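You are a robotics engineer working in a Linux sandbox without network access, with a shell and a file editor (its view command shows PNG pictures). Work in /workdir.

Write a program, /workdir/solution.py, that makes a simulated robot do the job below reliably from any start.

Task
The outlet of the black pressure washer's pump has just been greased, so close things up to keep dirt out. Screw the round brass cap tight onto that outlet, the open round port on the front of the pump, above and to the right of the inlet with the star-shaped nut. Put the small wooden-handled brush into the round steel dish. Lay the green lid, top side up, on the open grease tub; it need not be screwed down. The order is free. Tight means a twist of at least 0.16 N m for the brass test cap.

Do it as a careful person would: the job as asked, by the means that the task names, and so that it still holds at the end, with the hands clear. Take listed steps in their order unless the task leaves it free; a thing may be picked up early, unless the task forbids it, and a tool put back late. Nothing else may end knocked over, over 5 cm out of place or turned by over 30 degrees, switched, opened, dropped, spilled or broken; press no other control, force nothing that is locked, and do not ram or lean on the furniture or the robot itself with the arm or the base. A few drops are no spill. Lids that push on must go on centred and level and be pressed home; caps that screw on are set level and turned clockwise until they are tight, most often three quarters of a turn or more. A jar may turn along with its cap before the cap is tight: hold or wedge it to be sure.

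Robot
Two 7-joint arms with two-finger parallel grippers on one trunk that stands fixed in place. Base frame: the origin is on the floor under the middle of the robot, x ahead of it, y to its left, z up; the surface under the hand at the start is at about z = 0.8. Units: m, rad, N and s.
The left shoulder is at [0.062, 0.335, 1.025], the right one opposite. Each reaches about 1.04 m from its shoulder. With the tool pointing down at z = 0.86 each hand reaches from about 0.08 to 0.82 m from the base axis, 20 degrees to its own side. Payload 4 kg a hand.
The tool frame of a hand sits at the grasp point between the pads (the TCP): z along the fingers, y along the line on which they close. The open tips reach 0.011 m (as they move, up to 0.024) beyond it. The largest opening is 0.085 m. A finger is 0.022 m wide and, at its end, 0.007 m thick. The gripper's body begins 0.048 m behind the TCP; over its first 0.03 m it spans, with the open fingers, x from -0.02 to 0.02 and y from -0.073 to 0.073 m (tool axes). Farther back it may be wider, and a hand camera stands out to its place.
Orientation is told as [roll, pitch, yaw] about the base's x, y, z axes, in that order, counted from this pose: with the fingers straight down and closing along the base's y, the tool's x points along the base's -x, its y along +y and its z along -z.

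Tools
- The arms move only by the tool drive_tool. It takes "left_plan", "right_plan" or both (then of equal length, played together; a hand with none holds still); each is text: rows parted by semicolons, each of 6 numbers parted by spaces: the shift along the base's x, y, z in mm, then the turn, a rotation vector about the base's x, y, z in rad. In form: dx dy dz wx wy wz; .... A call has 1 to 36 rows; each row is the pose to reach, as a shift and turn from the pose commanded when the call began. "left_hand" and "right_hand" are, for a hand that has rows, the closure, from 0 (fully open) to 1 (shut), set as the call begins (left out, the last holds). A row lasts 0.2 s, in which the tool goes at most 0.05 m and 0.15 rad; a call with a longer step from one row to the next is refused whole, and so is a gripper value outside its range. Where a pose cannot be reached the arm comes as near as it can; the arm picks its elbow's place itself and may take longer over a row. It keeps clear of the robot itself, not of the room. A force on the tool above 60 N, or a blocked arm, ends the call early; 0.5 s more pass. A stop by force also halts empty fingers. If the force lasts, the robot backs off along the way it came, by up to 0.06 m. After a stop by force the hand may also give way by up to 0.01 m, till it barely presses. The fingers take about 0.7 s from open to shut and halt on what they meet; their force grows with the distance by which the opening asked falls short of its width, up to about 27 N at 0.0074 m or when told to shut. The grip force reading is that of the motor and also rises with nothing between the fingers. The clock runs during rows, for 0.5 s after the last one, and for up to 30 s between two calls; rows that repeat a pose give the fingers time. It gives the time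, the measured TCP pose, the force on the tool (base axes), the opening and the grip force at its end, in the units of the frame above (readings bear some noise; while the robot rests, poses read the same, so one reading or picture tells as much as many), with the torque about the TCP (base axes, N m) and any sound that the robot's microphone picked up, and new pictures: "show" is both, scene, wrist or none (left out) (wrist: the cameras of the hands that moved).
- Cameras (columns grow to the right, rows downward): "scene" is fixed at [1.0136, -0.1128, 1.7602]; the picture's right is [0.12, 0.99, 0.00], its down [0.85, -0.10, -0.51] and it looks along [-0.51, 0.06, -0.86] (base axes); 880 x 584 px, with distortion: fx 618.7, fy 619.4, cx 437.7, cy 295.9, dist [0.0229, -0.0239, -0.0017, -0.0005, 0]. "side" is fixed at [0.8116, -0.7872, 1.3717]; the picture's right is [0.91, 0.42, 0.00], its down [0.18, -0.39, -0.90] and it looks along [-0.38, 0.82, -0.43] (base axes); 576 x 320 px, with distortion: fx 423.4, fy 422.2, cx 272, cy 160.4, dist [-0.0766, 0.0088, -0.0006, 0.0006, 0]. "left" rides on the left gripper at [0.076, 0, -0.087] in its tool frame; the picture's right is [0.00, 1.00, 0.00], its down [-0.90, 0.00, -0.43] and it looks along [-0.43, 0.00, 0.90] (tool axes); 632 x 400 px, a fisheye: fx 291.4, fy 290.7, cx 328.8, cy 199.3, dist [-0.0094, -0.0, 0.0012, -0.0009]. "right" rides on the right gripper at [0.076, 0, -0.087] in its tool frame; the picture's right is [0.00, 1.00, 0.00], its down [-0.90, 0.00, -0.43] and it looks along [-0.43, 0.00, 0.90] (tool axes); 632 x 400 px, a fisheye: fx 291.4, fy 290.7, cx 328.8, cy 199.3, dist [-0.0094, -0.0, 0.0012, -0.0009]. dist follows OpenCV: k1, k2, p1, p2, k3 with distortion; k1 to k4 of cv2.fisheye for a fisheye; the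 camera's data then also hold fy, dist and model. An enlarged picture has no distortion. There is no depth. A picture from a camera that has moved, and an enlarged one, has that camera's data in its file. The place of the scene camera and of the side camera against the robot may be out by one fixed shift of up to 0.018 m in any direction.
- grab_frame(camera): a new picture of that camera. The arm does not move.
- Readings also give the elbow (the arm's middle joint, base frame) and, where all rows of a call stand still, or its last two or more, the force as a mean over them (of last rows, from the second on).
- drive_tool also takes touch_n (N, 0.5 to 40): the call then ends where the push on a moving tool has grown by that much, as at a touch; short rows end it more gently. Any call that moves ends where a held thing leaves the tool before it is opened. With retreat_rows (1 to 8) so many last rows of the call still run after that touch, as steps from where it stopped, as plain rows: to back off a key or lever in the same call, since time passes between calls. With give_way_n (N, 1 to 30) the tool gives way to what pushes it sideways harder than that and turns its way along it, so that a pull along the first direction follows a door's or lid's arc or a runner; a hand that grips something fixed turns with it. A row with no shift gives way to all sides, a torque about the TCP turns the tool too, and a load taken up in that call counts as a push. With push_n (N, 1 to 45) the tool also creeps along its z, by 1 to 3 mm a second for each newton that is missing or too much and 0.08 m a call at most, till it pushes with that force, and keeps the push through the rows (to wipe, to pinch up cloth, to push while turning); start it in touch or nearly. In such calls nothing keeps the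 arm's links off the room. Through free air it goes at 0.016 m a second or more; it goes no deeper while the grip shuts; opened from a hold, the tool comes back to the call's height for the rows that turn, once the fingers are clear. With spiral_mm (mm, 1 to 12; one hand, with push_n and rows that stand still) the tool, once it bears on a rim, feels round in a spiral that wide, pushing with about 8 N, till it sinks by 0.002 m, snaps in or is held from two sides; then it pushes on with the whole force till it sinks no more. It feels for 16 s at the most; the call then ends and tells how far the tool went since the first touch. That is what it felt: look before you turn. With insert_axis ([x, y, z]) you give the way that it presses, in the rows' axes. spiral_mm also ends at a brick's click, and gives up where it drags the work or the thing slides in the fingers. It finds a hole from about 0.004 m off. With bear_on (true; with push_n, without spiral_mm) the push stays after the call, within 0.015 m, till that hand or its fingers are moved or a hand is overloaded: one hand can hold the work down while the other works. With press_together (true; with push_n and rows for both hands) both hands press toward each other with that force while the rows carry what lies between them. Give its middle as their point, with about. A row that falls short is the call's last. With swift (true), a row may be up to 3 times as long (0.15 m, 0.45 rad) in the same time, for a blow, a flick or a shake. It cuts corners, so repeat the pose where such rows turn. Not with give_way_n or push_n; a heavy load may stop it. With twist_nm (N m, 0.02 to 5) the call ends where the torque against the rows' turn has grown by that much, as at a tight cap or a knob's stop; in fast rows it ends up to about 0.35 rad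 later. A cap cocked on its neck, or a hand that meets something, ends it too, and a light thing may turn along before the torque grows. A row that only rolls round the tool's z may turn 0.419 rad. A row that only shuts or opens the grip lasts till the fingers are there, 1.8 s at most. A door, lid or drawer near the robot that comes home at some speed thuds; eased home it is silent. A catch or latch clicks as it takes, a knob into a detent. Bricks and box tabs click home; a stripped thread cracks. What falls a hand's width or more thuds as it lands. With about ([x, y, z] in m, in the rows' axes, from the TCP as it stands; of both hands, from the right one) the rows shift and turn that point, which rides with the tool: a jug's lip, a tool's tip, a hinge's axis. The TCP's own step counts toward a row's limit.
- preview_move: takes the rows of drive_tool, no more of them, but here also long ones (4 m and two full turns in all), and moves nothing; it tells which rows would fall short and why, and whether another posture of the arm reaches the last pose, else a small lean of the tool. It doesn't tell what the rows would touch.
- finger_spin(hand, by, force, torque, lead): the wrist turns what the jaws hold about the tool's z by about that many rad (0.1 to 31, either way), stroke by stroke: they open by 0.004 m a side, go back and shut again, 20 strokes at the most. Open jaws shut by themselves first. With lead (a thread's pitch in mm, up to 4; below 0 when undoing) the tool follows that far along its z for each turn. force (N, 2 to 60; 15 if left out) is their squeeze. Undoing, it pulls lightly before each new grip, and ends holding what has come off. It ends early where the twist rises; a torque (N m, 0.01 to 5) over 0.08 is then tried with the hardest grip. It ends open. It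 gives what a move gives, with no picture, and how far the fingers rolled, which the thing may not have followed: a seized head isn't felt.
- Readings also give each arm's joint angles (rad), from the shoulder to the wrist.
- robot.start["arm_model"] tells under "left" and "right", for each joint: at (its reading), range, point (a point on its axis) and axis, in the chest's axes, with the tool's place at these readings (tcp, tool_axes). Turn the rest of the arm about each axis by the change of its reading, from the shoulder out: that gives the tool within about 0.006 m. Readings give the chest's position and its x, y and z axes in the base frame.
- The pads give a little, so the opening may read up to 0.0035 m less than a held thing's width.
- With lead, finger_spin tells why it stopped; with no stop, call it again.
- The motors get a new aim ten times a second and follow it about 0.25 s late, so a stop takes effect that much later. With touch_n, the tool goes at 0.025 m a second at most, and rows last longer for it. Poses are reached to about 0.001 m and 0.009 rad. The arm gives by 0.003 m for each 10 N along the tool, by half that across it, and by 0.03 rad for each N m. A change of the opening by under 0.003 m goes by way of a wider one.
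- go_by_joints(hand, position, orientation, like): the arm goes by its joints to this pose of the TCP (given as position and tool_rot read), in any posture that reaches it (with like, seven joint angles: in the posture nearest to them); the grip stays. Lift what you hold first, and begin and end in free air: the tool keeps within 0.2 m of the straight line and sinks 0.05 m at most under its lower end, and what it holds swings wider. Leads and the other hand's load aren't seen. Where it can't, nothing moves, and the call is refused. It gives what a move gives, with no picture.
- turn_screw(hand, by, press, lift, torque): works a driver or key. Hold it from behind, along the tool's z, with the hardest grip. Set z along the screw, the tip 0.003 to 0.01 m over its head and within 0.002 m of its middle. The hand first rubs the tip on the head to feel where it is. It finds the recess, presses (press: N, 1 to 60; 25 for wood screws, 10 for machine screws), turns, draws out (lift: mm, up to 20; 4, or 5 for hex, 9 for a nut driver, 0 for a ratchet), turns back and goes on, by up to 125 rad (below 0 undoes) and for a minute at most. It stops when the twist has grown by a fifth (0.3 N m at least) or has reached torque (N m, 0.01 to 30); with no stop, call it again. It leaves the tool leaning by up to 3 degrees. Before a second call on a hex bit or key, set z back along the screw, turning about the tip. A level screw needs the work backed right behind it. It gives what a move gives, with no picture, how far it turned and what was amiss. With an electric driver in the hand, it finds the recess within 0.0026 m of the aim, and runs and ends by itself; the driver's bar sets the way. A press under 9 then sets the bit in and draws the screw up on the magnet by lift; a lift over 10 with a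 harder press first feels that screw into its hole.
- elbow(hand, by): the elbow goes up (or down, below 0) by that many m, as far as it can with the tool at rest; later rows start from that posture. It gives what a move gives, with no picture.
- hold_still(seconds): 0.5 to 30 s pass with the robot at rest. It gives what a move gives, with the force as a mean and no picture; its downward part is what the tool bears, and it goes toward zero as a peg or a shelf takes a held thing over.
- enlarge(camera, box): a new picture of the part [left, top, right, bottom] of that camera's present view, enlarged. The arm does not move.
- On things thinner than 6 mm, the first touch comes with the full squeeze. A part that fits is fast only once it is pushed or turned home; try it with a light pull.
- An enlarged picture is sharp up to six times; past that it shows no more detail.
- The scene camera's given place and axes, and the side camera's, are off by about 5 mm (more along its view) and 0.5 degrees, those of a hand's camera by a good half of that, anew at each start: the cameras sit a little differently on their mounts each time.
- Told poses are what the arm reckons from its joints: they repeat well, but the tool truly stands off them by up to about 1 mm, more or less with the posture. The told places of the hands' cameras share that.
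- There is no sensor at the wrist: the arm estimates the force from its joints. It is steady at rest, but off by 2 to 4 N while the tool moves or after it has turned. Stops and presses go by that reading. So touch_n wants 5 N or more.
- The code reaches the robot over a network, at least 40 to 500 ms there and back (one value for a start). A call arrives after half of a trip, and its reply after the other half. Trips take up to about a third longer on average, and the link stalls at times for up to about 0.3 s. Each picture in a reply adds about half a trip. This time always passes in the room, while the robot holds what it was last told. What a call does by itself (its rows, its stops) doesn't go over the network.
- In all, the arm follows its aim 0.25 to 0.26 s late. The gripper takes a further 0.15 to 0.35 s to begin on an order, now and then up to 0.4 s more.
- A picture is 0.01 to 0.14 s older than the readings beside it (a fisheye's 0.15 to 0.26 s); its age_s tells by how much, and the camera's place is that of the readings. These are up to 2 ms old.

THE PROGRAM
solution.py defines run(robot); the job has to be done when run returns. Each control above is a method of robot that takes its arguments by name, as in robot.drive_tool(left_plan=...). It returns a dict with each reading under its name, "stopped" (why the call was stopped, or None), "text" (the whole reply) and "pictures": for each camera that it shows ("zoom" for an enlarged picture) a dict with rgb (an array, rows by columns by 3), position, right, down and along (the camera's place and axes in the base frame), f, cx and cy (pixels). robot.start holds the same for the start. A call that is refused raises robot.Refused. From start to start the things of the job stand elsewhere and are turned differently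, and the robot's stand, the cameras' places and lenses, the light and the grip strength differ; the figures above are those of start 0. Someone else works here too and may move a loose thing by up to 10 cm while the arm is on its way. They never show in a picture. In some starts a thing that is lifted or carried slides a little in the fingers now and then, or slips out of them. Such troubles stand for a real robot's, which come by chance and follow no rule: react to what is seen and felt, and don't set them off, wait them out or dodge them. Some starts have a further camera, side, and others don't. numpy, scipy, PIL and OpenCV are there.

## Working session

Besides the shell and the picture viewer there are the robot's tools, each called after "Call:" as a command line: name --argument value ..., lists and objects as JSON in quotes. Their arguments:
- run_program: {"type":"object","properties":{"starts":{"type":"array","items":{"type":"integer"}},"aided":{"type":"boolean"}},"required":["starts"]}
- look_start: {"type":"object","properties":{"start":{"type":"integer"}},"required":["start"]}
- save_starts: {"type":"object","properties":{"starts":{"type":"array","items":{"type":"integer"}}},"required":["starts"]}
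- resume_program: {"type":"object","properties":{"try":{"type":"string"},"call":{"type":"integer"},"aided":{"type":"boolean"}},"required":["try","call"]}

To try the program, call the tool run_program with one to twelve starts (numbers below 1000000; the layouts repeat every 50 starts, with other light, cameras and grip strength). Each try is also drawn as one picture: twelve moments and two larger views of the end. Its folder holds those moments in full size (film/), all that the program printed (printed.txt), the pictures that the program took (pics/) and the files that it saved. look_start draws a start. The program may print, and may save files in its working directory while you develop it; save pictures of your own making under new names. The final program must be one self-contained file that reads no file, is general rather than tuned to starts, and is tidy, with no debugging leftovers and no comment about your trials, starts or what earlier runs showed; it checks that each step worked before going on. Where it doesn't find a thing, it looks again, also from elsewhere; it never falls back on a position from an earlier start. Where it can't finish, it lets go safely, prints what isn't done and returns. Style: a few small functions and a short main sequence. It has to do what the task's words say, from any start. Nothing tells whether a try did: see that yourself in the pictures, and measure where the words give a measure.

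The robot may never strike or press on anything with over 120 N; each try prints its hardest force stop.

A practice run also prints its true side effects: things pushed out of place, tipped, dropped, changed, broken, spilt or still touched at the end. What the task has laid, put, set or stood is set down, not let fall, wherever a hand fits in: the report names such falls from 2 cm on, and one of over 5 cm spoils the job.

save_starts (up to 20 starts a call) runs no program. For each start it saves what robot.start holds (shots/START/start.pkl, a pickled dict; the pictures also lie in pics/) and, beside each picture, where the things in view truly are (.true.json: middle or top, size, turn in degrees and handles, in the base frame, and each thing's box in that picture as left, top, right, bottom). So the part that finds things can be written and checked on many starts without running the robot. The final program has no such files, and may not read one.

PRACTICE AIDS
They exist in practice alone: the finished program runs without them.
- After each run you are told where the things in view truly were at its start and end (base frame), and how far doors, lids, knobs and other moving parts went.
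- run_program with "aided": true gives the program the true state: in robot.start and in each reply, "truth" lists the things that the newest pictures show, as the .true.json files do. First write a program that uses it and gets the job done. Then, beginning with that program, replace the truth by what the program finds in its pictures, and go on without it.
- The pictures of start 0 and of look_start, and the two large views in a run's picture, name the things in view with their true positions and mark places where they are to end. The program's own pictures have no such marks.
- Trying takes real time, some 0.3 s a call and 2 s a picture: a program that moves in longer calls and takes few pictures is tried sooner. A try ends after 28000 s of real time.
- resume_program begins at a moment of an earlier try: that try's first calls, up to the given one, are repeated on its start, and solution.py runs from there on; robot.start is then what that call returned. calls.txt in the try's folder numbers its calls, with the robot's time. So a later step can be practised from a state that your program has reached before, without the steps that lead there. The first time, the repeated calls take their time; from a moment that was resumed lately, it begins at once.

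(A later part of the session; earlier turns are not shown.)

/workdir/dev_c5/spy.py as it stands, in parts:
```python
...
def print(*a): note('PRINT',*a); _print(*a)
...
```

View /workdir/view/final.png

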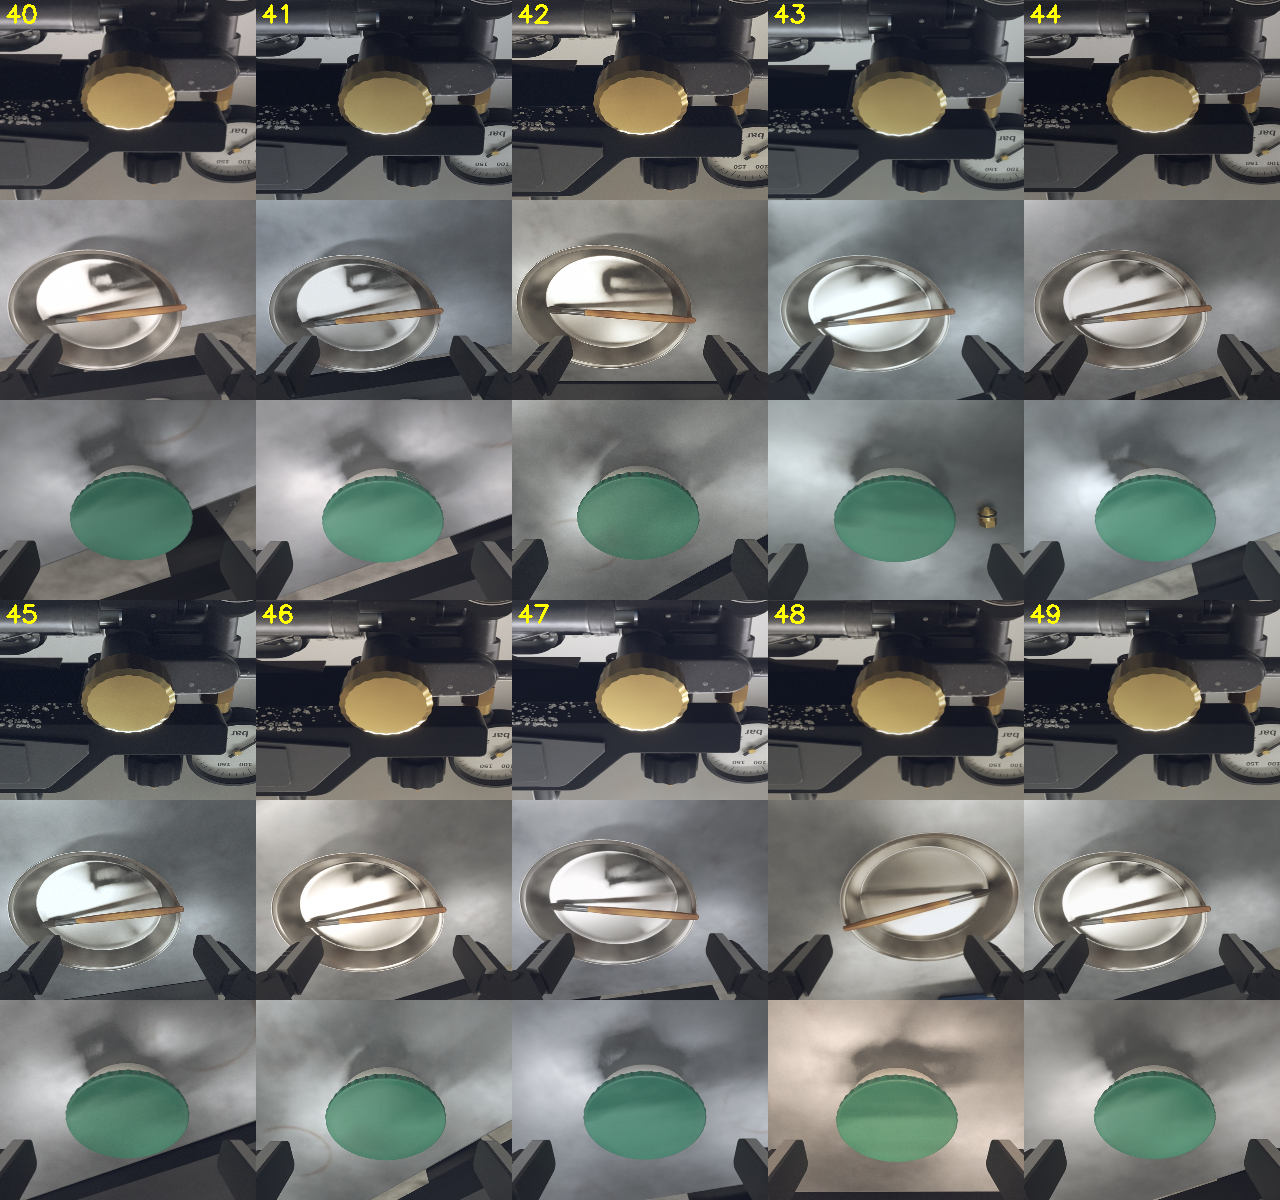

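```bash
cd /workdir; cmp solution.py dev/final_a.py && cat > solution.py <<'E'
import re
import numpy as np
def run(robot):
    s=robot.start
    print('STOP:',s.get('stopped'),'| rolled',re.findall(r'fingers rolled: (\S+)',s['text']))
    T={}
    for r in (s,robot.grab_frame(camera='scene'),robot.grab_frame(camera='right')):
        T.update({t['name']:t for t in r.get('truth',[])})
    c=T['brass test cap']
    print('CAP-FACE mm',((np.array(c['centre'])-T['pressure washer']['centre']-[-.074,.1235,.036])*1000).round(1),'tilt',c['tilt'])
E
```

```text
(no output)
```

Call:
resume_program --try "runs/029_start48" --call 108 --aided true

```text
start 48: the program ran to its end; ended at 357 s after 2 calls; force stops 0; side effects: none; picture: runs/030_start48/film.png
truly, at the start (base frame, m): small grease brush middle [0.586, -0.185, 0.804], turned 82.0 degrees; parts dish top [0.449, -0.269, 0.814], turned -53.0 degrees; pressure washer middle [0.824, -0.175, 0.929], turned -90.0 degrees; lid of the grease tub middle [0.357, -0.004, 0.805], turned -180.0 degrees; tub of silicone grease middle [0.409, 0.289, 0.82], turned -145.0 degrees; steel parts dish middle [0.449, -0.269, 0.821], turned -53.0 degrees; brass test cap middle [0.47, -0.07, 0.809], turned -90.0 degrees; hose nipple for the inlet middle [0.585, 0.18, 0.821], turned -90.0 degrees
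truly, at the end (base frame, m): small grease brush middle [0.45, -0.277, 0.833], turned 90.0 degrees; parts dish top [0.449, -0.269, 0.814], turned -53.0 degrees; pressure washer middle [0.824, -0.175, 0.929], turned -90.0 degrees; lid of the grease tub middle [0.409, 0.289, 0.839], turned -135.0 degrees; tub of silicone grease middle [0.409, 0.289, 0.82], turned -145.0 degrees; brass test cap middle [0.753, -0.052, 0.965], turned 91.0 degrees; inlet swivel nut middle [0.764, -0.019, 0.911], turned to 0.0 degrees (shut 0.0, open 360.0); inlet screen middle [0.764, -0.019, 0.911], turned -90.0 degrees; pressure knob middle [0.816, -0.038, 1.031], turned to 0.0 degrees (shut 0.0, open 270.0); gauge needle middle [0.801, 0.005, 1.029], turned to -0.0 degrees (shut 0.0, open 270.0); washer hood middle [0.81, -0.195, 1.023], turned to -0.0 degrees (shut 0.0, open 100.0); brass jetter middle [0.657, -0.02, 0.806], turned 28.0 degrees; washer switch middle [0.734, -0.272, 0.929], turned to 0.0 degrees (shut 0.0, open 90.0); bent steel pick middle [0.667, -0.192, 0.805], turned 86.0 degrees; release sleeve of the hose coupler middle [0.82, 0.133, 0.817], slid to -0.0 (shut 0.0, open 0.005); orange hose coupler middle [0.82, 0.149, 0.816], turned -28.0 degrees
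truly, parts that move: washer switch turns from 0 (shut) to 90 (open) degrees: 0 at the start, 0 to 0 on the way, 0 at the end; washer hood turns from 0 (shut) to 100 (open) degrees: -0 at the start, -0 to -0 on the way, -0 at the end; inlet swivel nut turns from 0 (shut) to 360 (open) degrees: -0 at the start, -0 to -0 on the way, 0 at the end; pressure knob turns from 0 (shut) to 270 (open) degrees: 0 at the start, 0 to 0 on the way, 0 at the end; upper middle drawer of the work bench slides from 0 (shut) to 360 (open) mm: 0 at the start, 0 to 0 on the way, 0 at the end; release sleeve of the hose coupler slides from 0 (shut) to 5 (open) mm: -0 at the start, -0 to -0 on the way, -0 at the end; motor fan turns from 0 (shut) to 360 (open) degrees: 0 at the start, 0 to 0 on the way, 0 at the end; upper right drawer of the work bench slides from 0 (shut) to 360 (open) mm: 0 at the start, 0 to 0 on the way, 0 at the end
STOP: the twist at the wrist rose to the torque asked for | rolled ['9.442']
CAP-FACE mm [ 3.  -0.5 -0. ] tilt 90
```

Call:
resume_program --try "runs/028_start43" --call 110 --aided true

```text
start 43: the program ran to its end; ended at 341 s after 2 calls; force stops 0; side effects: none; picture: runs/031_start43/film.png
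truly, at the start (base frame, m): small grease brush middle [0.586, -0.185, 0.804], turned 82.0 degrees; parts dish top [0.523, -0.404, 0.814], turned 14.0 degrees; pressure washer middle [0.824, -0.175, 0.929], turned -90.0 degrees; lid of the grease tub middle [0.427, 0.34, 0.805], turned -129.0 degrees; tub of silicone grease middle [0.651, 0.049, 0.82], turned -77.0 degrees; steel parts dish middle [0.523, -0.404, 0.821], turned 14.0 degrees; brass test cap middle [0.47, -0.07, 0.809], turned -90.0 degrees; hose nipple for the inlet middle [0.585, 0.18, 0.821], turned -90.0 degrees
truly, at the end (base frame, m): small grease brush middle [0.521, -0.414, 0.833], turned 75.0 degrees; parts dish top [0.523, -0.404, 0.814], turned 14.0 degrees; pressure washer middle [0.824, -0.175, 0.929], turned -90.0 degrees; lid of the grease tub middle [0.652, 0.05, 0.839], turned -129.0 degrees; tub of silicone grease middle [0.652, 0.05, 0.82], turned -77.0 degrees; brass test cap middle [0.753, -0.052, 0.965], turned 90.0 degrees; inlet swivel nut middle [0.764, -0.019, 0.911], turned to 0.0 degrees (shut 0.0, open 360.0); inlet screen middle [0.764, -0.019, 0.911], turned -90.0 degrees; pressure knob middle [0.816, -0.038, 1.031], turned to 0.0 degrees (shut 0.0, open 270.0); gauge needle middle [0.801, 0.005, 1.029], turned to -0.0 degrees (shut 0.0, open 270.0); washer hood middle [0.81, -0.195, 1.023], turned to -0.0 degrees (shut 0.0, open 100.0); brass jetter middle [0.657, -0.02, 0.806], turned 28.0 degrees; washer switch middle [0.734, -0.272, 0.929], turned to 0.0 degrees (shut 0.0, open 90.0); release sleeve of the hose coupler middle [0.82, 0.133, 0.817], slid to -0.0 (shut 0.0, open 0.005); bent steel pick middle [0.667, -0.192, 0.805], turned 86.0 degrees; orange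 hose coupler middle [0.82, 0.149, 0.816], turned -28.0 degrees
truly, parts that move: washer switch turns from 0 (shut) to 90 (open) degrees: 0 at the start, 0 to 0 on the way, 0 at the end; washer hood turns from 0 (shut) to 100 (open) degrees: -0 at the start, -0 to -0 on the way, -0 at the end; inlet swivel nut turns from 0 (shut) to 360 (open) degrees: -0 at the start, -0 to -0 on the way, 0 at the end; pressure knob turns from 0 (shut) to 270 (open) degrees: 0 at the start, 0 to 0 on the way, 0 at the end; upper middle drawer of the work bench slides from 0 (shut) to 360 (open) mm: 0 at the start, 0 to 0 on the way, 0 at the end; release sleeve of the hose coupler slides from 0 (shut) to 5 (open) mm: -0 at the start, -0 to -0 on the way, -0 at the end; motor fan turns from 0 (shut) to 360 (open) degrees: 0 at the start, 0 to 0 on the way, 0 at the end; upper right drawer of the work bench slides from 0 (shut) to 360 (open) mm: 0 at the start, 0 to 0 on the way, 0 at the end
STOP: the twist at the wrist rose to the torque asked for | rolled ['9.809']
CAP-FACE mm [ 3.  -0.5 -0. ] tilt 90
```

Call:
resume_program --try "runs/029_start46" --call 121 --aided true

```text
start 46: the program ran to its end; ended at 388 s after 2 calls; force stops 0; side effects: none; picture: runs/032_start46/film.png
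truly, at the start (base frame, m): small grease brush middle [0.586, -0.185, 0.804], turned 82.0 degrees; parts dish top [0.476, -0.389, 0.814], turned 44.0 degrees; pressure washer middle [0.824, -0.174, 0.929], turned -90.0 degrees; lid of the grease tub middle [0.337, 0.346, 0.805], turned -54.0 degrees; tub of silicone grease middle [0.377, -0.121, 0.82], turned 164.0 degrees; steel parts dish middle [0.476, -0.389, 0.821], turned 44.0 degrees; brass test cap middle [0.47, -0.07, 0.809], turned -90.0 degrees; washer switch middle [0.734, -0.272, 0.929], turned to 0.0 degrees (shut 0.0, open 90.0)
truly, at the end (base frame, m): small grease brush middle [0.474, -0.397, 0.833], turned 75.0 degrees; parts dish top [0.476, -0.389, 0.814], turned 44.0 degrees; pressure washer middle [0.824, -0.174, 0.929], turned -90.0 degrees; lid of the grease tub middle [0.377, -0.121, 0.839], turned -28.0 degrees; tub of silicone grease middle [0.377, -0.121, 0.82], turned 165.0 degrees; brass test cap middle [0.753, -0.052, 0.965], turned -92.0 degrees; inlet swivel nut middle [0.764, -0.019, 0.911], turned to 0.0 degrees (shut 0.0, open 360.0); inlet screen middle [0.764, -0.019, 0.911], turned -90.0 degrees; pressure knob middle [0.816, -0.037, 1.031], turned to 0.0 degrees (shut 0.0, open 270.0); gauge needle middle [0.801, 0.005, 1.029], turned to -0.0 degrees (shut 0.0, open 270.0); washer hood middle [0.81, -0.195, 1.023], turned to -0.0 degrees (shut 0.0, open 100.0); brass jetter middle [0.657, -0.019, 0.806], turned 28.0 degrees; washer switch middle [0.734, -0.272, 0.929], turned to 0.0 degrees (shut 0.0, open 90.0); release sleeve of the hose coupler middle [0.82, 0.133, 0.817], slid to -0.0 (shut 0.0, open 0.005); bent steel pick middle [0.667, -0.192, 0.805], turned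 86.0 degrees; orange hose coupler middle [0.82, 0.149, 0.816], turned -28.0 degrees
truly, parts that move: washer switch turns from 0 (shut) to 90 (open) degrees: 0 at the start, 0 to 0 on the way, 0 at the end; washer hood turns from 0 (shut) to 100 (open) degrees: -0 at the start, -0 to -0 on the way, -0 at the end; inlet swivel nut turns from 0 (shut) to 360 (open) degrees: -0 at the start, -0 to -0 on the way, 0 at the end; pressure knob turns from 0 (shut) to 270 (open) degrees: 0 at the start, 0 to 0 on the way, 0 at the end; upper middle drawer of the work bench slides from 0 (shut) to 360 (open) mm: 0 at the start, 0 to 0 on the way, 0 at the end; release sleeve of the hose coupler slides from 0 (shut) to 5 (open) mm: -0 at the start, -0 to -0 on the way, -0 at the end; upper right drawer of the work bench slides from 0 (shut) to 360 (open) mm: 0 at the start, 0 to 0 on the way, 0 at the end; motor fan turns from 0 (shut) to 360 (open) degrees: 0 at the start, 0 to 0 on the way, -0 at the end
STOP: the twist at the wrist rose to the torque asked for | rolled ['9.931']
CAP-FACE mm [ 3.  -1.5 -0. ] tilt 90
```

Call:
resume_program --try "runs/028_start40" --call 122 --aided true

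```text
start 40: the program ran to its end; ended at 406 s after 2 calls; force stops 0; side effects: none; picture: runs/033_start40/film.png
truly, at the start (base frame, m): small grease brush middle [0.636, -0.235, 0.804], turned 82.0 degrees; parts dish top [0.399, -0.328, 0.814], turned -5.0 degrees; pressure washer middle [0.874, -0.225, 0.929], turned -90.0 degrees; lid of the grease tub middle [0.484, 0.368, 0.805], turned 69.0 degrees; tub of silicone grease middle [0.373, -0.017, 0.82], turned -23.0 degrees; steel parts dish middle [0.399, -0.328, 0.821], turned -5.0 degrees
truly, at the end (base frame, m): small grease brush middle [0.399, -0.337, 0.833], turned 90.0 degrees; parts dish top [0.399, -0.328, 0.814], turned -5.0 degrees; pressure washer middle [0.874, -0.225, 0.929], turned -90.0 degrees; lid of the grease tub middle [0.373, -0.017, 0.839], turned 56.0 degrees; tub of silicone grease middle [0.373, -0.017, 0.82], turned -23.0 degrees; brass test cap middle [0.803, -0.102, 0.965], turned 90.0 degrees; inlet swivel nut middle [0.814, -0.069, 0.911], turned to -0.0 degrees (shut 0.0, open 360.0); inlet screen middle [0.814, -0.069, 0.911], turned -90.0 degrees; pressure knob middle [0.866, -0.088, 1.031], turned to 0.0 degrees (shut 0.0, open 270.0); gauge needle middle [0.851, -0.045, 1.029], turned to -0.0 degrees (shut 0.0, open 270.0); washer hood middle [0.86, -0.245, 1.023], turned to -0.0 degrees (shut 0.0, open 100.0); brass jetter middle [0.707, -0.07, 0.806], turned 28.0 degrees; washer switch middle [0.784, -0.322, 0.929], turned to 0.0 degrees (shut 0.0, open 90.0); release sleeve of the hose coupler middle [0.87, 0.083, 0.817], slid to -0.0 (shut 0.0, open 0.005); bent steel pick middle [0.717, -0.242, 0.805], turned 86.0 degrees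; orange hose coupler middle [0.87, 0.099, 0.816], turned -28.0 degrees
truly, parts that move: washer switch turns from 0 (shut) to 90 (open) degrees: 0 at the start, 0 to 0 on the way, 0 at the end; inlet swivel nut turns from 0 (shut) to 360 (open) degrees: -0 at the start, -0 to -0 on the way, -0 at the end; upper middle drawer of the work bench slides from 0 (shut) to 360 (open) mm: 0 at the start, 0 to 0 on the way, 0 at the end; pressure knob turns from 0 (shut) to 270 (open) degrees: 0 at the start, 0 to 0 on the way, 0 at the end; washer hood turns from 0 (shut) to 100 (open) degrees: -0 at the start, -0 to -0 on the way, -0 at the end; lower middle drawer of the work bench slides from 0 (shut) to 360 (open) mm: 0 at the start, 0 to 0 on the way, 0 at the end; release sleeve of the hose coupler slides from 0 (shut) to 5 (open) mm: -0 at the start, -0 to -0 on the way, -0 at the end; upper right drawer of the work bench slides from 0 (shut) to 360 (open) mm: 0 at the start, 0 to 0 on the way, 0 at the end
STOP: the twist at the wrist rose to the torque asked for | rolled ['9.46']
CAP-FACE mm [ 3.  -0.5 -0. ] tilt 90
```

Call:
resume_program --try "runs/028_start41" --call 122 --aided true

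```text
start 41: the program ran to its end; ended at 375 s after 2 calls; force stops 0; side effects: none; picture: runs/034_start41/film.png
truly, at the start (base frame, m): small grease brush middle [0.586, -0.185, 0.804], turned 82.0 degrees; parts dish top [0.396, -0.339, 0.814], turned 58.0 degrees; pressure washer middle [0.824, -0.175, 0.929], turned -90.0 degrees; lid of the grease tub middle [0.357, 0.198, 0.805], turned 88.0 degrees; tub of silicone grease middle [0.352, 0.083, 0.82], turned 5.0 degrees; steel parts dish middle [0.396, -0.339, 0.821], turned 58.0 degrees; brass test cap middle [0.47, -0.07, 0.809], turned -90.0 degrees; washer switch middle [0.734, -0.272, 0.929], turned to 0.0 degrees (shut 0.0, open 90.0)
truly, at the end (base frame, m): small grease brush middle [0.397, -0.347, 0.833], turned 90.0 degrees; parts dish top [0.396, -0.339, 0.814], turned 58.0 degrees; pressure washer middle [0.824, -0.175, 0.929], turned -90.0 degrees; lid of the grease tub middle [0.352, 0.083, 0.839], turned 92.0 degrees; tub of silicone grease middle [0.352, 0.083, 0.82], turned 5.0 degrees; brass test cap middle [0.753, -0.052, 0.965], turned 92.0 degrees; inlet swivel nut middle [0.764, -0.019, 0.911], turned to 0.0 degrees (shut 0.0, open 360.0); inlet screen middle [0.764, -0.019, 0.911], turned -90.0 degrees; pressure knob middle [0.816, -0.038, 1.031], turned to 0.0 degrees (shut 0.0, open 270.0); gauge needle middle [0.801, 0.005, 1.029], turned to -0.0 degrees (shut 0.0, open 270.0); washer hood middle [0.81, -0.195, 1.023], turned to -0.0 degrees (shut 0.0, open 100.0); brass jetter middle [0.657, -0.02, 0.806], turned 28.0 degrees; washer switch middle [0.734, -0.272, 0.929], turned to 0.0 degrees (shut 0.0, open 90.0); release sleeve of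 the hose coupler middle [0.82, 0.133, 0.817], slid to -0.0 (shut 0.0, open 0.005); bent steel pick middle [0.667, -0.192, 0.805], turned 86.0 degrees; orange hose coupler middle [0.82, 0.149, 0.816], turned -28.0 degrees
truly, parts that move: washer switch turns from 0 (shut) to 90 (open) degrees: 0 at the start, 0 to 0 on the way, 0 at the end; washer hood turns from 0 (shut) to 100 (open) degrees: -0 at the start, -0 to -0 on the way, -0 at the end; inlet swivel nut turns from 0 (shut) to 360 (open) degrees: -0 at the start, -0 to -0 on the way, 0 at the end; pressure knob turns from 0 (shut) to 270 (open) degrees: 0 at the start, 0 to 0 on the way, 0 at the end; upper middle drawer of the work bench slides from 0 (shut) to 360 (open) mm: 0 at the start, 0 to 0 on the way, 0 at the end; release sleeve of the hose coupler slides from 0 (shut) to 5 (open) mm: -0 at the start, -0 to -0 on the way, -0 at the end; upper right drawer of the work bench slides from 0 (shut) to 360 (open) mm: 0 at the start, 0 to 0 on the way, 0 at the end; motor fan turns from 0 (shut) to 360 (open) degrees: 0 at the start, 0 to 0 on the way, 0 at the end
STOP: the twist at the wrist rose to the torque asked for | rolled ['9.46']
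CAP-FACE mm [ 3.  -0.5 -0. ] tilt 90
```

Call:
resume_program --try "runs/028_start42" --call 117 --aided true

```text
start 42: the program ran to its end; ended at 380 s after 2 calls; force stops 0; side effects: none; picture: runs/035_start42/film.png
truly, at the start (base frame, m): small grease brush middle [0.536, -0.135, 0.804], turned 82.0 degrees; parts dish top [0.39, -0.262, 0.814], turned -31.0 degrees; pressure washer middle [0.774, -0.125, 0.929], turned -90.0 degrees; lid of the grease tub middle [0.28, 0.228, 0.805], turned -140.0 degrees; tub of silicone grease middle [0.343, -0.045, 0.82], turned -53.0 degrees; steel parts dish middle [0.39, -0.262, 0.821], turned -31.0 degrees; brass test cap middle [0.42, -0.02, 0.809], turned -90.0 degrees; hose nipple for the inlet middle [0.535, 0.23, 0.821], turned -90.0 degrees; pressure knob middle [0.766, 0.012, 1.031], turned to 0.0 degrees (shut 0.0, open 270.0)
truly, at the end (base frame, m): small grease brush middle [0.39, -0.271, 0.833], turned 90.0 degrees; parts dish top [0.39, -0.262, 0.814], turned -31.0 degrees; pressure washer middle [0.774, -0.125, 0.929], turned -90.0 degrees; lid of the grease tub middle [0.343, -0.045, 0.839], turned -111.0 degrees; tub of silicone grease middle [0.343, -0.045, 0.82], turned -53.0 degrees; brass test cap middle [0.703, -0.002, 0.965], turned -90.0 degrees; inlet swivel nut middle [0.714, 0.031, 0.911], turned to 0.0 degrees (shut 0.0, open 360.0); inlet screen middle [0.714, 0.031, 0.911], turned -90.0 degrees; pressure knob middle [0.766, 0.012, 1.031], turned to 0.0 degrees (shut 0.0, open 270.0); gauge needle middle [0.751, 0.055, 1.029], turned to -0.0 degrees (shut 0.0, open 270.0); washer hood middle [0.76, -0.145, 1.023], turned to -0.0 degrees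 (shut 0.0, open 100.0); brass jetter middle [0.607, 0.03, 0.806], turned 28.0 degrees; washer switch middle [0.684, -0.222, 0.929], turned to 0.0 degrees (shut 0.0, open 90.0); bent steel pick middle [0.617, -0.142, 0.805], turned 86.0 degrees; release sleeve of the hose coupler middle [0.77, 0.183, 0.817], slid to -0.0 (shut 0.0, open 0.005); orange hose coupler middle [0.77, 0.199, 0.816], turned -28.0 degrees
truly, parts that move: pressure knob turns from 0 (shut) to 270 (open) degrees: 0 at the start, 0 to 0 on the way, 0 at the end; washer switch turns from 0 (shut) to 90 (open) degrees: 0 at the start, 0 to 0 on the way, 0 at the end; motor fan turns from 0 (shut) to 360 (open) degrees: 0 at the start, 0 to 0 on the way, 0 at the end; washer hood turns from 0 (shut) to 100 (open) degrees: -0 at the start, -0 to -0 on the way, -0 at the end; inlet swivel nut turns from 0 (shut) to 360 (open) degrees: -0 at the start, -0 to -0 on the way, 0 at the end; upper middle drawer of the work bench slides from 0 (shut) to 360 (open) mm: 0 at the start, 0 to 0 on the way, 0 at the end; release sleeve of the hose coupler slides from 0 (shut) to 5 (open) mm: -0 at the start, -0 to -0 on the way, -0 at the end; upper right drawer of the work bench slides from 0 (shut) to 360 (open) mm: 0 at the start, 0 to 0 on the way, 0 at the end
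STOP: the twist at the wrist rose to the torque asked for | rolled ['9.442']
CAP-FACE mm [ 3.  -0.5 -0. ] tilt 90
```

Call:
resume_program --try "runs/028_start44" --call 109 --aided true

```text
start 44: the program ran to its end; ended at 365 s after 2 calls; force stops 0; side effects: none; picture: runs/036_start44/film.png
truly, at the start (base frame, m): small grease brush middle [0.636, -0.185, 0.804], turned 82.0 degrees; parts dish top [0.495, -0.444, 0.814], turned -43.0 degrees; pressure washer middle [0.874, -0.175, 0.929], turned -90.0 degrees; lid of the grease tub middle [0.414, 0.246, 0.805], turned -8.0 degrees; tub of silicone grease middle [0.422, -0.039, 0.82], turned -83.0 degrees; brass test cap middle [0.52, -0.07, 0.809], turned -90.0 degrees; hose nipple for the inlet middle [0.635, 0.18, 0.821], turned -90.0 degrees
truly, at the end (base frame, m): small grease brush middle [0.492, -0.453, 0.833], turned 75.0 degrees; parts dish top [0.495, -0.444, 0.814], turned -42.0 degrees; pressure washer middle [0.874, -0.175, 0.929], turned -90.0 degrees; lid of the grease tub middle [0.422, -0.039, 0.839], turned -8.0 degrees; tub of silicone grease middle [0.422, -0.039, 0.82], turned -83.0 degrees; brass test cap middle [0.803, -0.052, 0.965], turned 90.0 degrees; inlet swivel nut middle [0.814, -0.019, 0.911], turned to 0.0 degrees (shut 0.0, open 360.0); inlet screen middle [0.814, -0.019, 0.911], turned -90.0 degrees; pressure knob middle [0.866, -0.038, 1.031], turned to 0.0 degrees (shut 0.0, open 270.0); gauge needle middle [0.851, 0.005, 1.029], turned to -0.0 degrees (shut 0.0, open 270.0); washer hood middle [0.86, -0.195, 1.023], turned to -0.0 degrees (shut 0.0, open 100.0); brass jetter middle [0.707, -0.02, 0.806], turned 28.0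 degrees; washer switch middle [0.784, -0.272, 0.929], turned to 0.0 degrees (shut 0.0, open 90.0); bent steel pick middle [0.717, -0.192, 0.805], turned 86.0 degrees; release sleeve of the hose coupler middle [0.87, 0.133, 0.817], slid to -0.0 (shut 0.0, open 0.005); orange hose coupler middle [0.87, 0.149, 0.816], turned -28.0 degrees
truly, parts that move: washer switch turns from 0 (shut) to 90 (open) degrees: 0 at the start, 0 to 0 on the way, 0 at the end; washer hood turns from 0 (shut) to 100 (open) degrees: -0 at the start, -0 to -0 on the way, -0 at the end; upper middle drawer of the work bench slides from 0 (shut) to 360 (open) mm: 0 at the start, 0 to 0 on the way, 0 at the end; inlet swivel nut turns from 0 (shut) to 360 (open) degrees: -0 at the start, -0 to -0 on the way, 0 at the end; pressure knob turns from 0 (shut) to 270 (open) degrees: 0 at the start, 0 to 0 on the way, 0 at the end; lower middle drawer of the work bench slides from 0 (shut) to 360 (open) mm: 0 at the start, 0 to 0 on the way, 0 at the end; release sleeve of the hose coupler slides from 0 (shut) to 5 (open) mm: -0 at the start, -0 to -0 on the way, -0 at the end; upper right drawer of the work bench slides from 0 (shut) to 360 (open) mm: 0 at the start, 0 to 0 on the way, 0 at the end
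STOP: the twist at the wrist rose to the torque asked for | rolled ['9.442']
CAP-FACE mm [ 3.  -0.5 -0. ] tilt 90
```

Call:
resume_program --try "runs/029_start45" --call 108 --aided true

```text
start 45: the program ran to its end; ended at 332 s after 2 calls; force stops 0; side effects: none; picture: runs/037_start45/film.png
truly, at the start (base frame, m): small grease brush middle [0.536, -0.135, 0.804], turned 82.0 degrees; parts dish top [0.414, -0.332, 0.814], turned -77.0 degrees; pressure washer middle [0.774, -0.125, 0.929], turned -90.0 degrees; lid of the grease tub middle [0.314, 0.236, 0.805], turned -40.0 degrees; tub of silicone grease middle [0.312, 0.102, 0.82], turned -150.0 degrees; brass test cap middle [0.42, -0.02, 0.809], turned -90.0 degrees; hose nipple for the inlet middle [0.535, 0.23, 0.821], turned -90.0 degrees; pressure knob middle [0.766, 0.012, 1.031], turned to 0.0 degrees (shut 0.0, open 270.0); steel parts dish middle [0.414, -0.332, 0.821], turned -77.0 degrees
truly, at the end (base frame, m): small grease brush middle [0.414, -0.34, 0.833], turned 90.0 degrees; parts dish top [0.414, -0.332, 0.814], turned -77.0 degrees; pressure washer middle [0.774, -0.125, 0.929], turned -90.0 degrees; lid of the grease tub middle [0.313, 0.102, 0.839], turned -24.0 degrees; tub of silicone grease middle [0.313, 0.102, 0.82], turned -150.0 degrees; brass test cap middle [0.703, -0.002, 0.965], turned 90.0 degrees; inlet swivel nut middle [0.714, 0.031, 0.911], turned to 0.0 degrees (shut 0.0, open 360.0); inlet screen middle [0.714, 0.031, 0.911], turned -90.0 degrees; pressure knob middle [0.766, 0.012, 1.031], turned to 0.0 degrees (shut 0.0, open 270.0); gauge needle middle [0.751, 0.055, 1.029], turned to -0.0 degrees (shut 0.0,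 open 270.0); washer hood middle [0.76, -0.145, 1.023], turned to -0.0 degrees (shut 0.0, open 100.0); brass jetter middle [0.607, 0.03, 0.806], turned 28.0 degrees; washer switch middle [0.684, -0.222, 0.929], turned to 0.0 degrees (shut 0.0, open 90.0); bent steel pick middle [0.617, -0.142, 0.805], turned 86.0 degrees; release sleeve of the hose coupler middle [0.77, 0.183, 0.817], slid to -0.0 (shut 0.0, open 0.005); orange hose coupler middle [0.77, 0.199, 0.816], turned -28.0 degrees
truly, parts that move: pressure knob turns from 0 (shut) to 270 (open) degrees: 0 at the start, 0 to 0 on the way, 0 at the end; washer switch turns from 0 (shut) to 90 (open) degrees: 0 at the start, 0 to 0 on the way, 0 at the end; motor fan turns from 0 (shut) to 360 (open) degrees: 0 at the start, 0 to 0 on the way, 0 at the end; washer hood turns from 0 (shut) to 100 (open) degrees: -0 at the start, -0 to -0 on the way, -0 at the end; inlet swivel nut turns from 0 (shut) to 360 (open) degrees: -0 at the start, -0 to -0 on the way, 0 at the end; upper middle drawer of the work bench slides from 0 (shut) to 360 (open) mm: 0 at the start, 0 to 0 on the way, 0 at the end; release sleeve of the hose coupler slides from 0 (shut) to 5 (open) mm: -0 at the start, -0 to -0 on the way, -0 at the end; upper right drawer of the work bench slides from 0 (shut) to 360 (open) mm: 0 at the start, 0 to 0 on the way, 0 at the end
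STOP: the twist at the wrist rose to the torque asked for | rolled ['9.46']
CAP-FACE mm [ 3.  -0.5 -0. ] tilt 90
```

Call:
resume_program --try "runs/029_start47" --call 111 --aided true

```text
start 47: the program ran to its end; ended at 360 s after 2 calls; force stops 0; side effects: none; picture: runs/038_start47/film.png
truly, at the start (base frame, m): small grease brush middle [0.636, -0.185, 0.804], turned 82.0 degrees; parts dish top [0.524, -0.359, 0.814], turned 99.0 degrees; pressure washer middle [0.874, -0.175, 0.929], turned -90.0 degrees; lid of the grease tub middle [0.413, 0.2, 0.805], turned -48.0 degrees; tub of silicone grease middle [0.468, 0.069, 0.82], turned -73.0 degrees; brass test cap middle [0.52, -0.07, 0.809], turned -90.0 degrees
truly, at the end (base frame, m): small grease brush middle [0.521, -0.366, 0.833], turned 75.0 degrees; parts dish top [0.524, -0.359, 0.814], turned 99.0 degrees; pressure washer middle [0.874, -0.175, 0.929], turned -90.0 degrees; lid of the grease tub middle [0.468, 0.068, 0.839], turned -5.0 degrees; tub of silicone grease middle [0.468, 0.068, 0.82], turned -74.0 degrees; brass test cap middle [0.803, -0.052, 0.965], turned 92.0 degrees; inlet swivel nut middle [0.814, -0.019, 0.911], turned to -0.0 degrees (shut 0.0, open 360.0); inlet screen middle [0.814, -0.019, 0.911], turned -90.0 degrees; pressure knob middle [0.866, -0.038, 1.031], turned to 0.0 degrees (shut 0.0, open 270.0); gauge needle middle [0.851, 0.005, 1.029], turned to -0.0 degrees (shut 0.0, open 270.0); washer hood middle [0.86, -0.195, 1.023], turned to -0.0 degrees (shut 0.0, open 100.0); brass jetter middle [0.707, -0.02, 0.806], turned 28.0 degrees; washer switch middle [0.784, -0.272, 0.929], turned to 0.0 degrees (shut 0.0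, open 90.0); bent steel pick middle [0.717, -0.192, 0.805], turned 86.0 degrees; release sleeve of the hose coupler middle [0.87, 0.133, 0.817], slid to -0.0 (shut 0.0, open 0.005); orange hose coupler middle [0.87, 0.149, 0.816], turned -28.0 degrees
truly, parts that move: washer switch turns from 0 (shut) to 90 (open) degrees: 0 at the start, 0 to 0 on the way, 0 at the end; washer hood turns from 0 (shut) to 100 (open) degrees: -0 at the start, -0 to -0 on the way, -0 at the end; upper middle drawer of the work bench slides from 0 (shut) to 360 (open) mm: 0 at the start, 0 to 0 on the way, 0 at the end; inlet swivel nut turns from 0 (shut) to 360 (open) degrees: -0 at the start, -0 to -0 on the way, -0 at the end; pressure knob turns from 0 (shut) to 270 (open) degrees: 0 at the start, 0 to 0 on the way, 0 at the end; lower middle drawer of the work bench slides from 0 (shut) to 360 (open) mm: 0 at the start, 0 to 0 on the way, 0 at the end; release sleeve of the hose coupler slides from 0 (shut) to 5 (open) mm: -0 at the start, -0 to -0 on the way, -0 at the end; upper right drawer of the work bench slides from 0 (shut) to 360 (open) mm: 0 at the start, 0 to 0 on the way, 0 at the end
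STOP: the twist at the wrist rose to the torque asked for | rolled ['9.442']
CAP-FACE mm [ 3.  -0.5 -0. ] tilt 90
```

Call:
resume_program --try "runs/029_start49" --call 107 --aided true

```text
start 49: the program ran to its end; ended at 361 s after 2 calls; force stops 0; side effects: none; picture: runs/039_start49/film.png
truly, at the start (base frame, m): small grease brush middle [0.586, -0.135, 0.804], turned 82.0 degrees; parts dish top [0.443, -0.376, 0.814], turned 170.0 degrees; pressure washer middle [0.824, -0.125, 0.929], turned -90.0 degrees; lid of the grease tub middle [0.365, 0.275, 0.805], turned 11.0 degrees; tub of silicone grease middle [0.408, 0.028, 0.82], turned -88.0 degrees; brass test cap middle [0.47, -0.02, 0.809], turned -90.0 degrees
truly, at the end (base frame, m): small grease brush middle [0.441, -0.385, 0.833], turned 75.0 degrees; parts dish top [0.443, -0.376, 0.814], turned 171.0 degrees; pressure washer middle [0.824, -0.125, 0.929], turned -90.0 degrees; lid of the grease tub middle [0.408, 0.028, 0.839], turned -4.0 degrees; tub of silicone grease middle [0.408, 0.028, 0.82], turned -88.0 degrees; brass test cap middle [0.753, -0.002, 0.965], turned -90.0 degrees; inlet swivel nut middle [0.764, 0.031, 0.911], turned to -0.0 degrees (shut 0.0, open 360.0); inlet screen middle [0.764, 0.031, 0.911], turned -90.0 degrees; pressure knob middle [0.816, 0.012, 1.031], turned to 0.0 degrees (shut 0.0, open 270.0); gauge needle middle [0.801, 0.055, 1.029], turned to -0.0 degrees (shut 0.0, open 270.0); washer hood middle [0.81, -0.145, 1.023], turned to -0.0 degrees (shut 0.0, open 100.0); brass jetter middle [0.657, 0.03, 0.806], turned 28.0 degrees; washer switch middle [0.734, -0.222, 0.929], turned to 0.0 degrees (shut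 0.0, open 90.0); release sleeve of the hose coupler middle [0.82, 0.183, 0.817], slid to -0.0 (shut 0.0, open 0.005); bent steel pick middle [0.667, -0.142, 0.805], turned 86.0 degrees; orange hose coupler middle [0.82, 0.199, 0.816], turned -28.0 degrees
truly, parts that move: washer switch turns from 0 (shut) to 90 (open) degrees: 0 at the start, 0 to 0 on the way, 0 at the end; washer hood turns from 0 (shut) to 100 (open) degrees: -0 at the start, -0 to -0 on the way, -0 at the end; pressure knob turns from 0 (shut) to 270 (open) degrees: 0 at the start, 0 to 0 on the way, 0 at the end; inlet swivel nut turns from 0 (shut) to 360 (open) degrees: -0 at the start, -0 to -0 on the way, -0 at the end; upper middle drawer of the work bench slides from 0 (shut) to 360 (open) mm: 0 at the start, 0 to 0 on the way, 0 at the end; release sleeve of the hose coupler slides from 0 (shut) to 5 (open) mm: -0 at the start, -0 to -0 on the way, -0 at the end; upper right drawer of the work bench slides from 0 (shut) to 360 (open) mm: 0 at the start, 0 to 0 on the way, 0 at the end; motor fan turns from 0 (shut) to 360 (open) degrees: 0 at the start, 0 to 0 on the way, 0 at the end
STOP: the twist at the wrist rose to the torque asked for | rolled ['9.442']
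CAP-FACE mm [ 3.  -0.5 -0. ] tilt 90
```

```bash
cd /workdir; cp dev/final_a.py solution.py; md5sum solution.py runs/028_start40/solution.py runs/029_start49/solution.py; python -m py_compile solution.py && wc -l solution.py; tail -12 solution.py; cat runs/02[89]*/printed.txt | sort | uniq -c
```

```text
0224b247c8c46af8ed9cdc4814252516  solution.py
0224b247c8c46af8ed9cdc4814252516  runs/028_start40/solution.py
0224b247c8c46af8ed9cdc4814252516  runs/029_start49/solution.py
827 solution.py


def run(robot):
    shop = Workshop(robot)
    chores = {"lid on the tub": cover_tub, "brush in the dish": stow_brush, "cap tight on the outlet": cap_outlet}
    done = dict.fromkeys(chores, False)
    if persist(shop, get_ready):
        for goal in [*chores, *chores]:  # the second round checks that each result still holds
            done[goal] = persist(shop, chores[goal])
    done["hands clear"] = persist(shop, clear_hands)
    undone = [goal for goal in done if not done[goal]]
    print(f"Not done: {', '.join(undone)}." if undone else "All done.")
     10 All done.
      3 Setback: the lid has been moved
```

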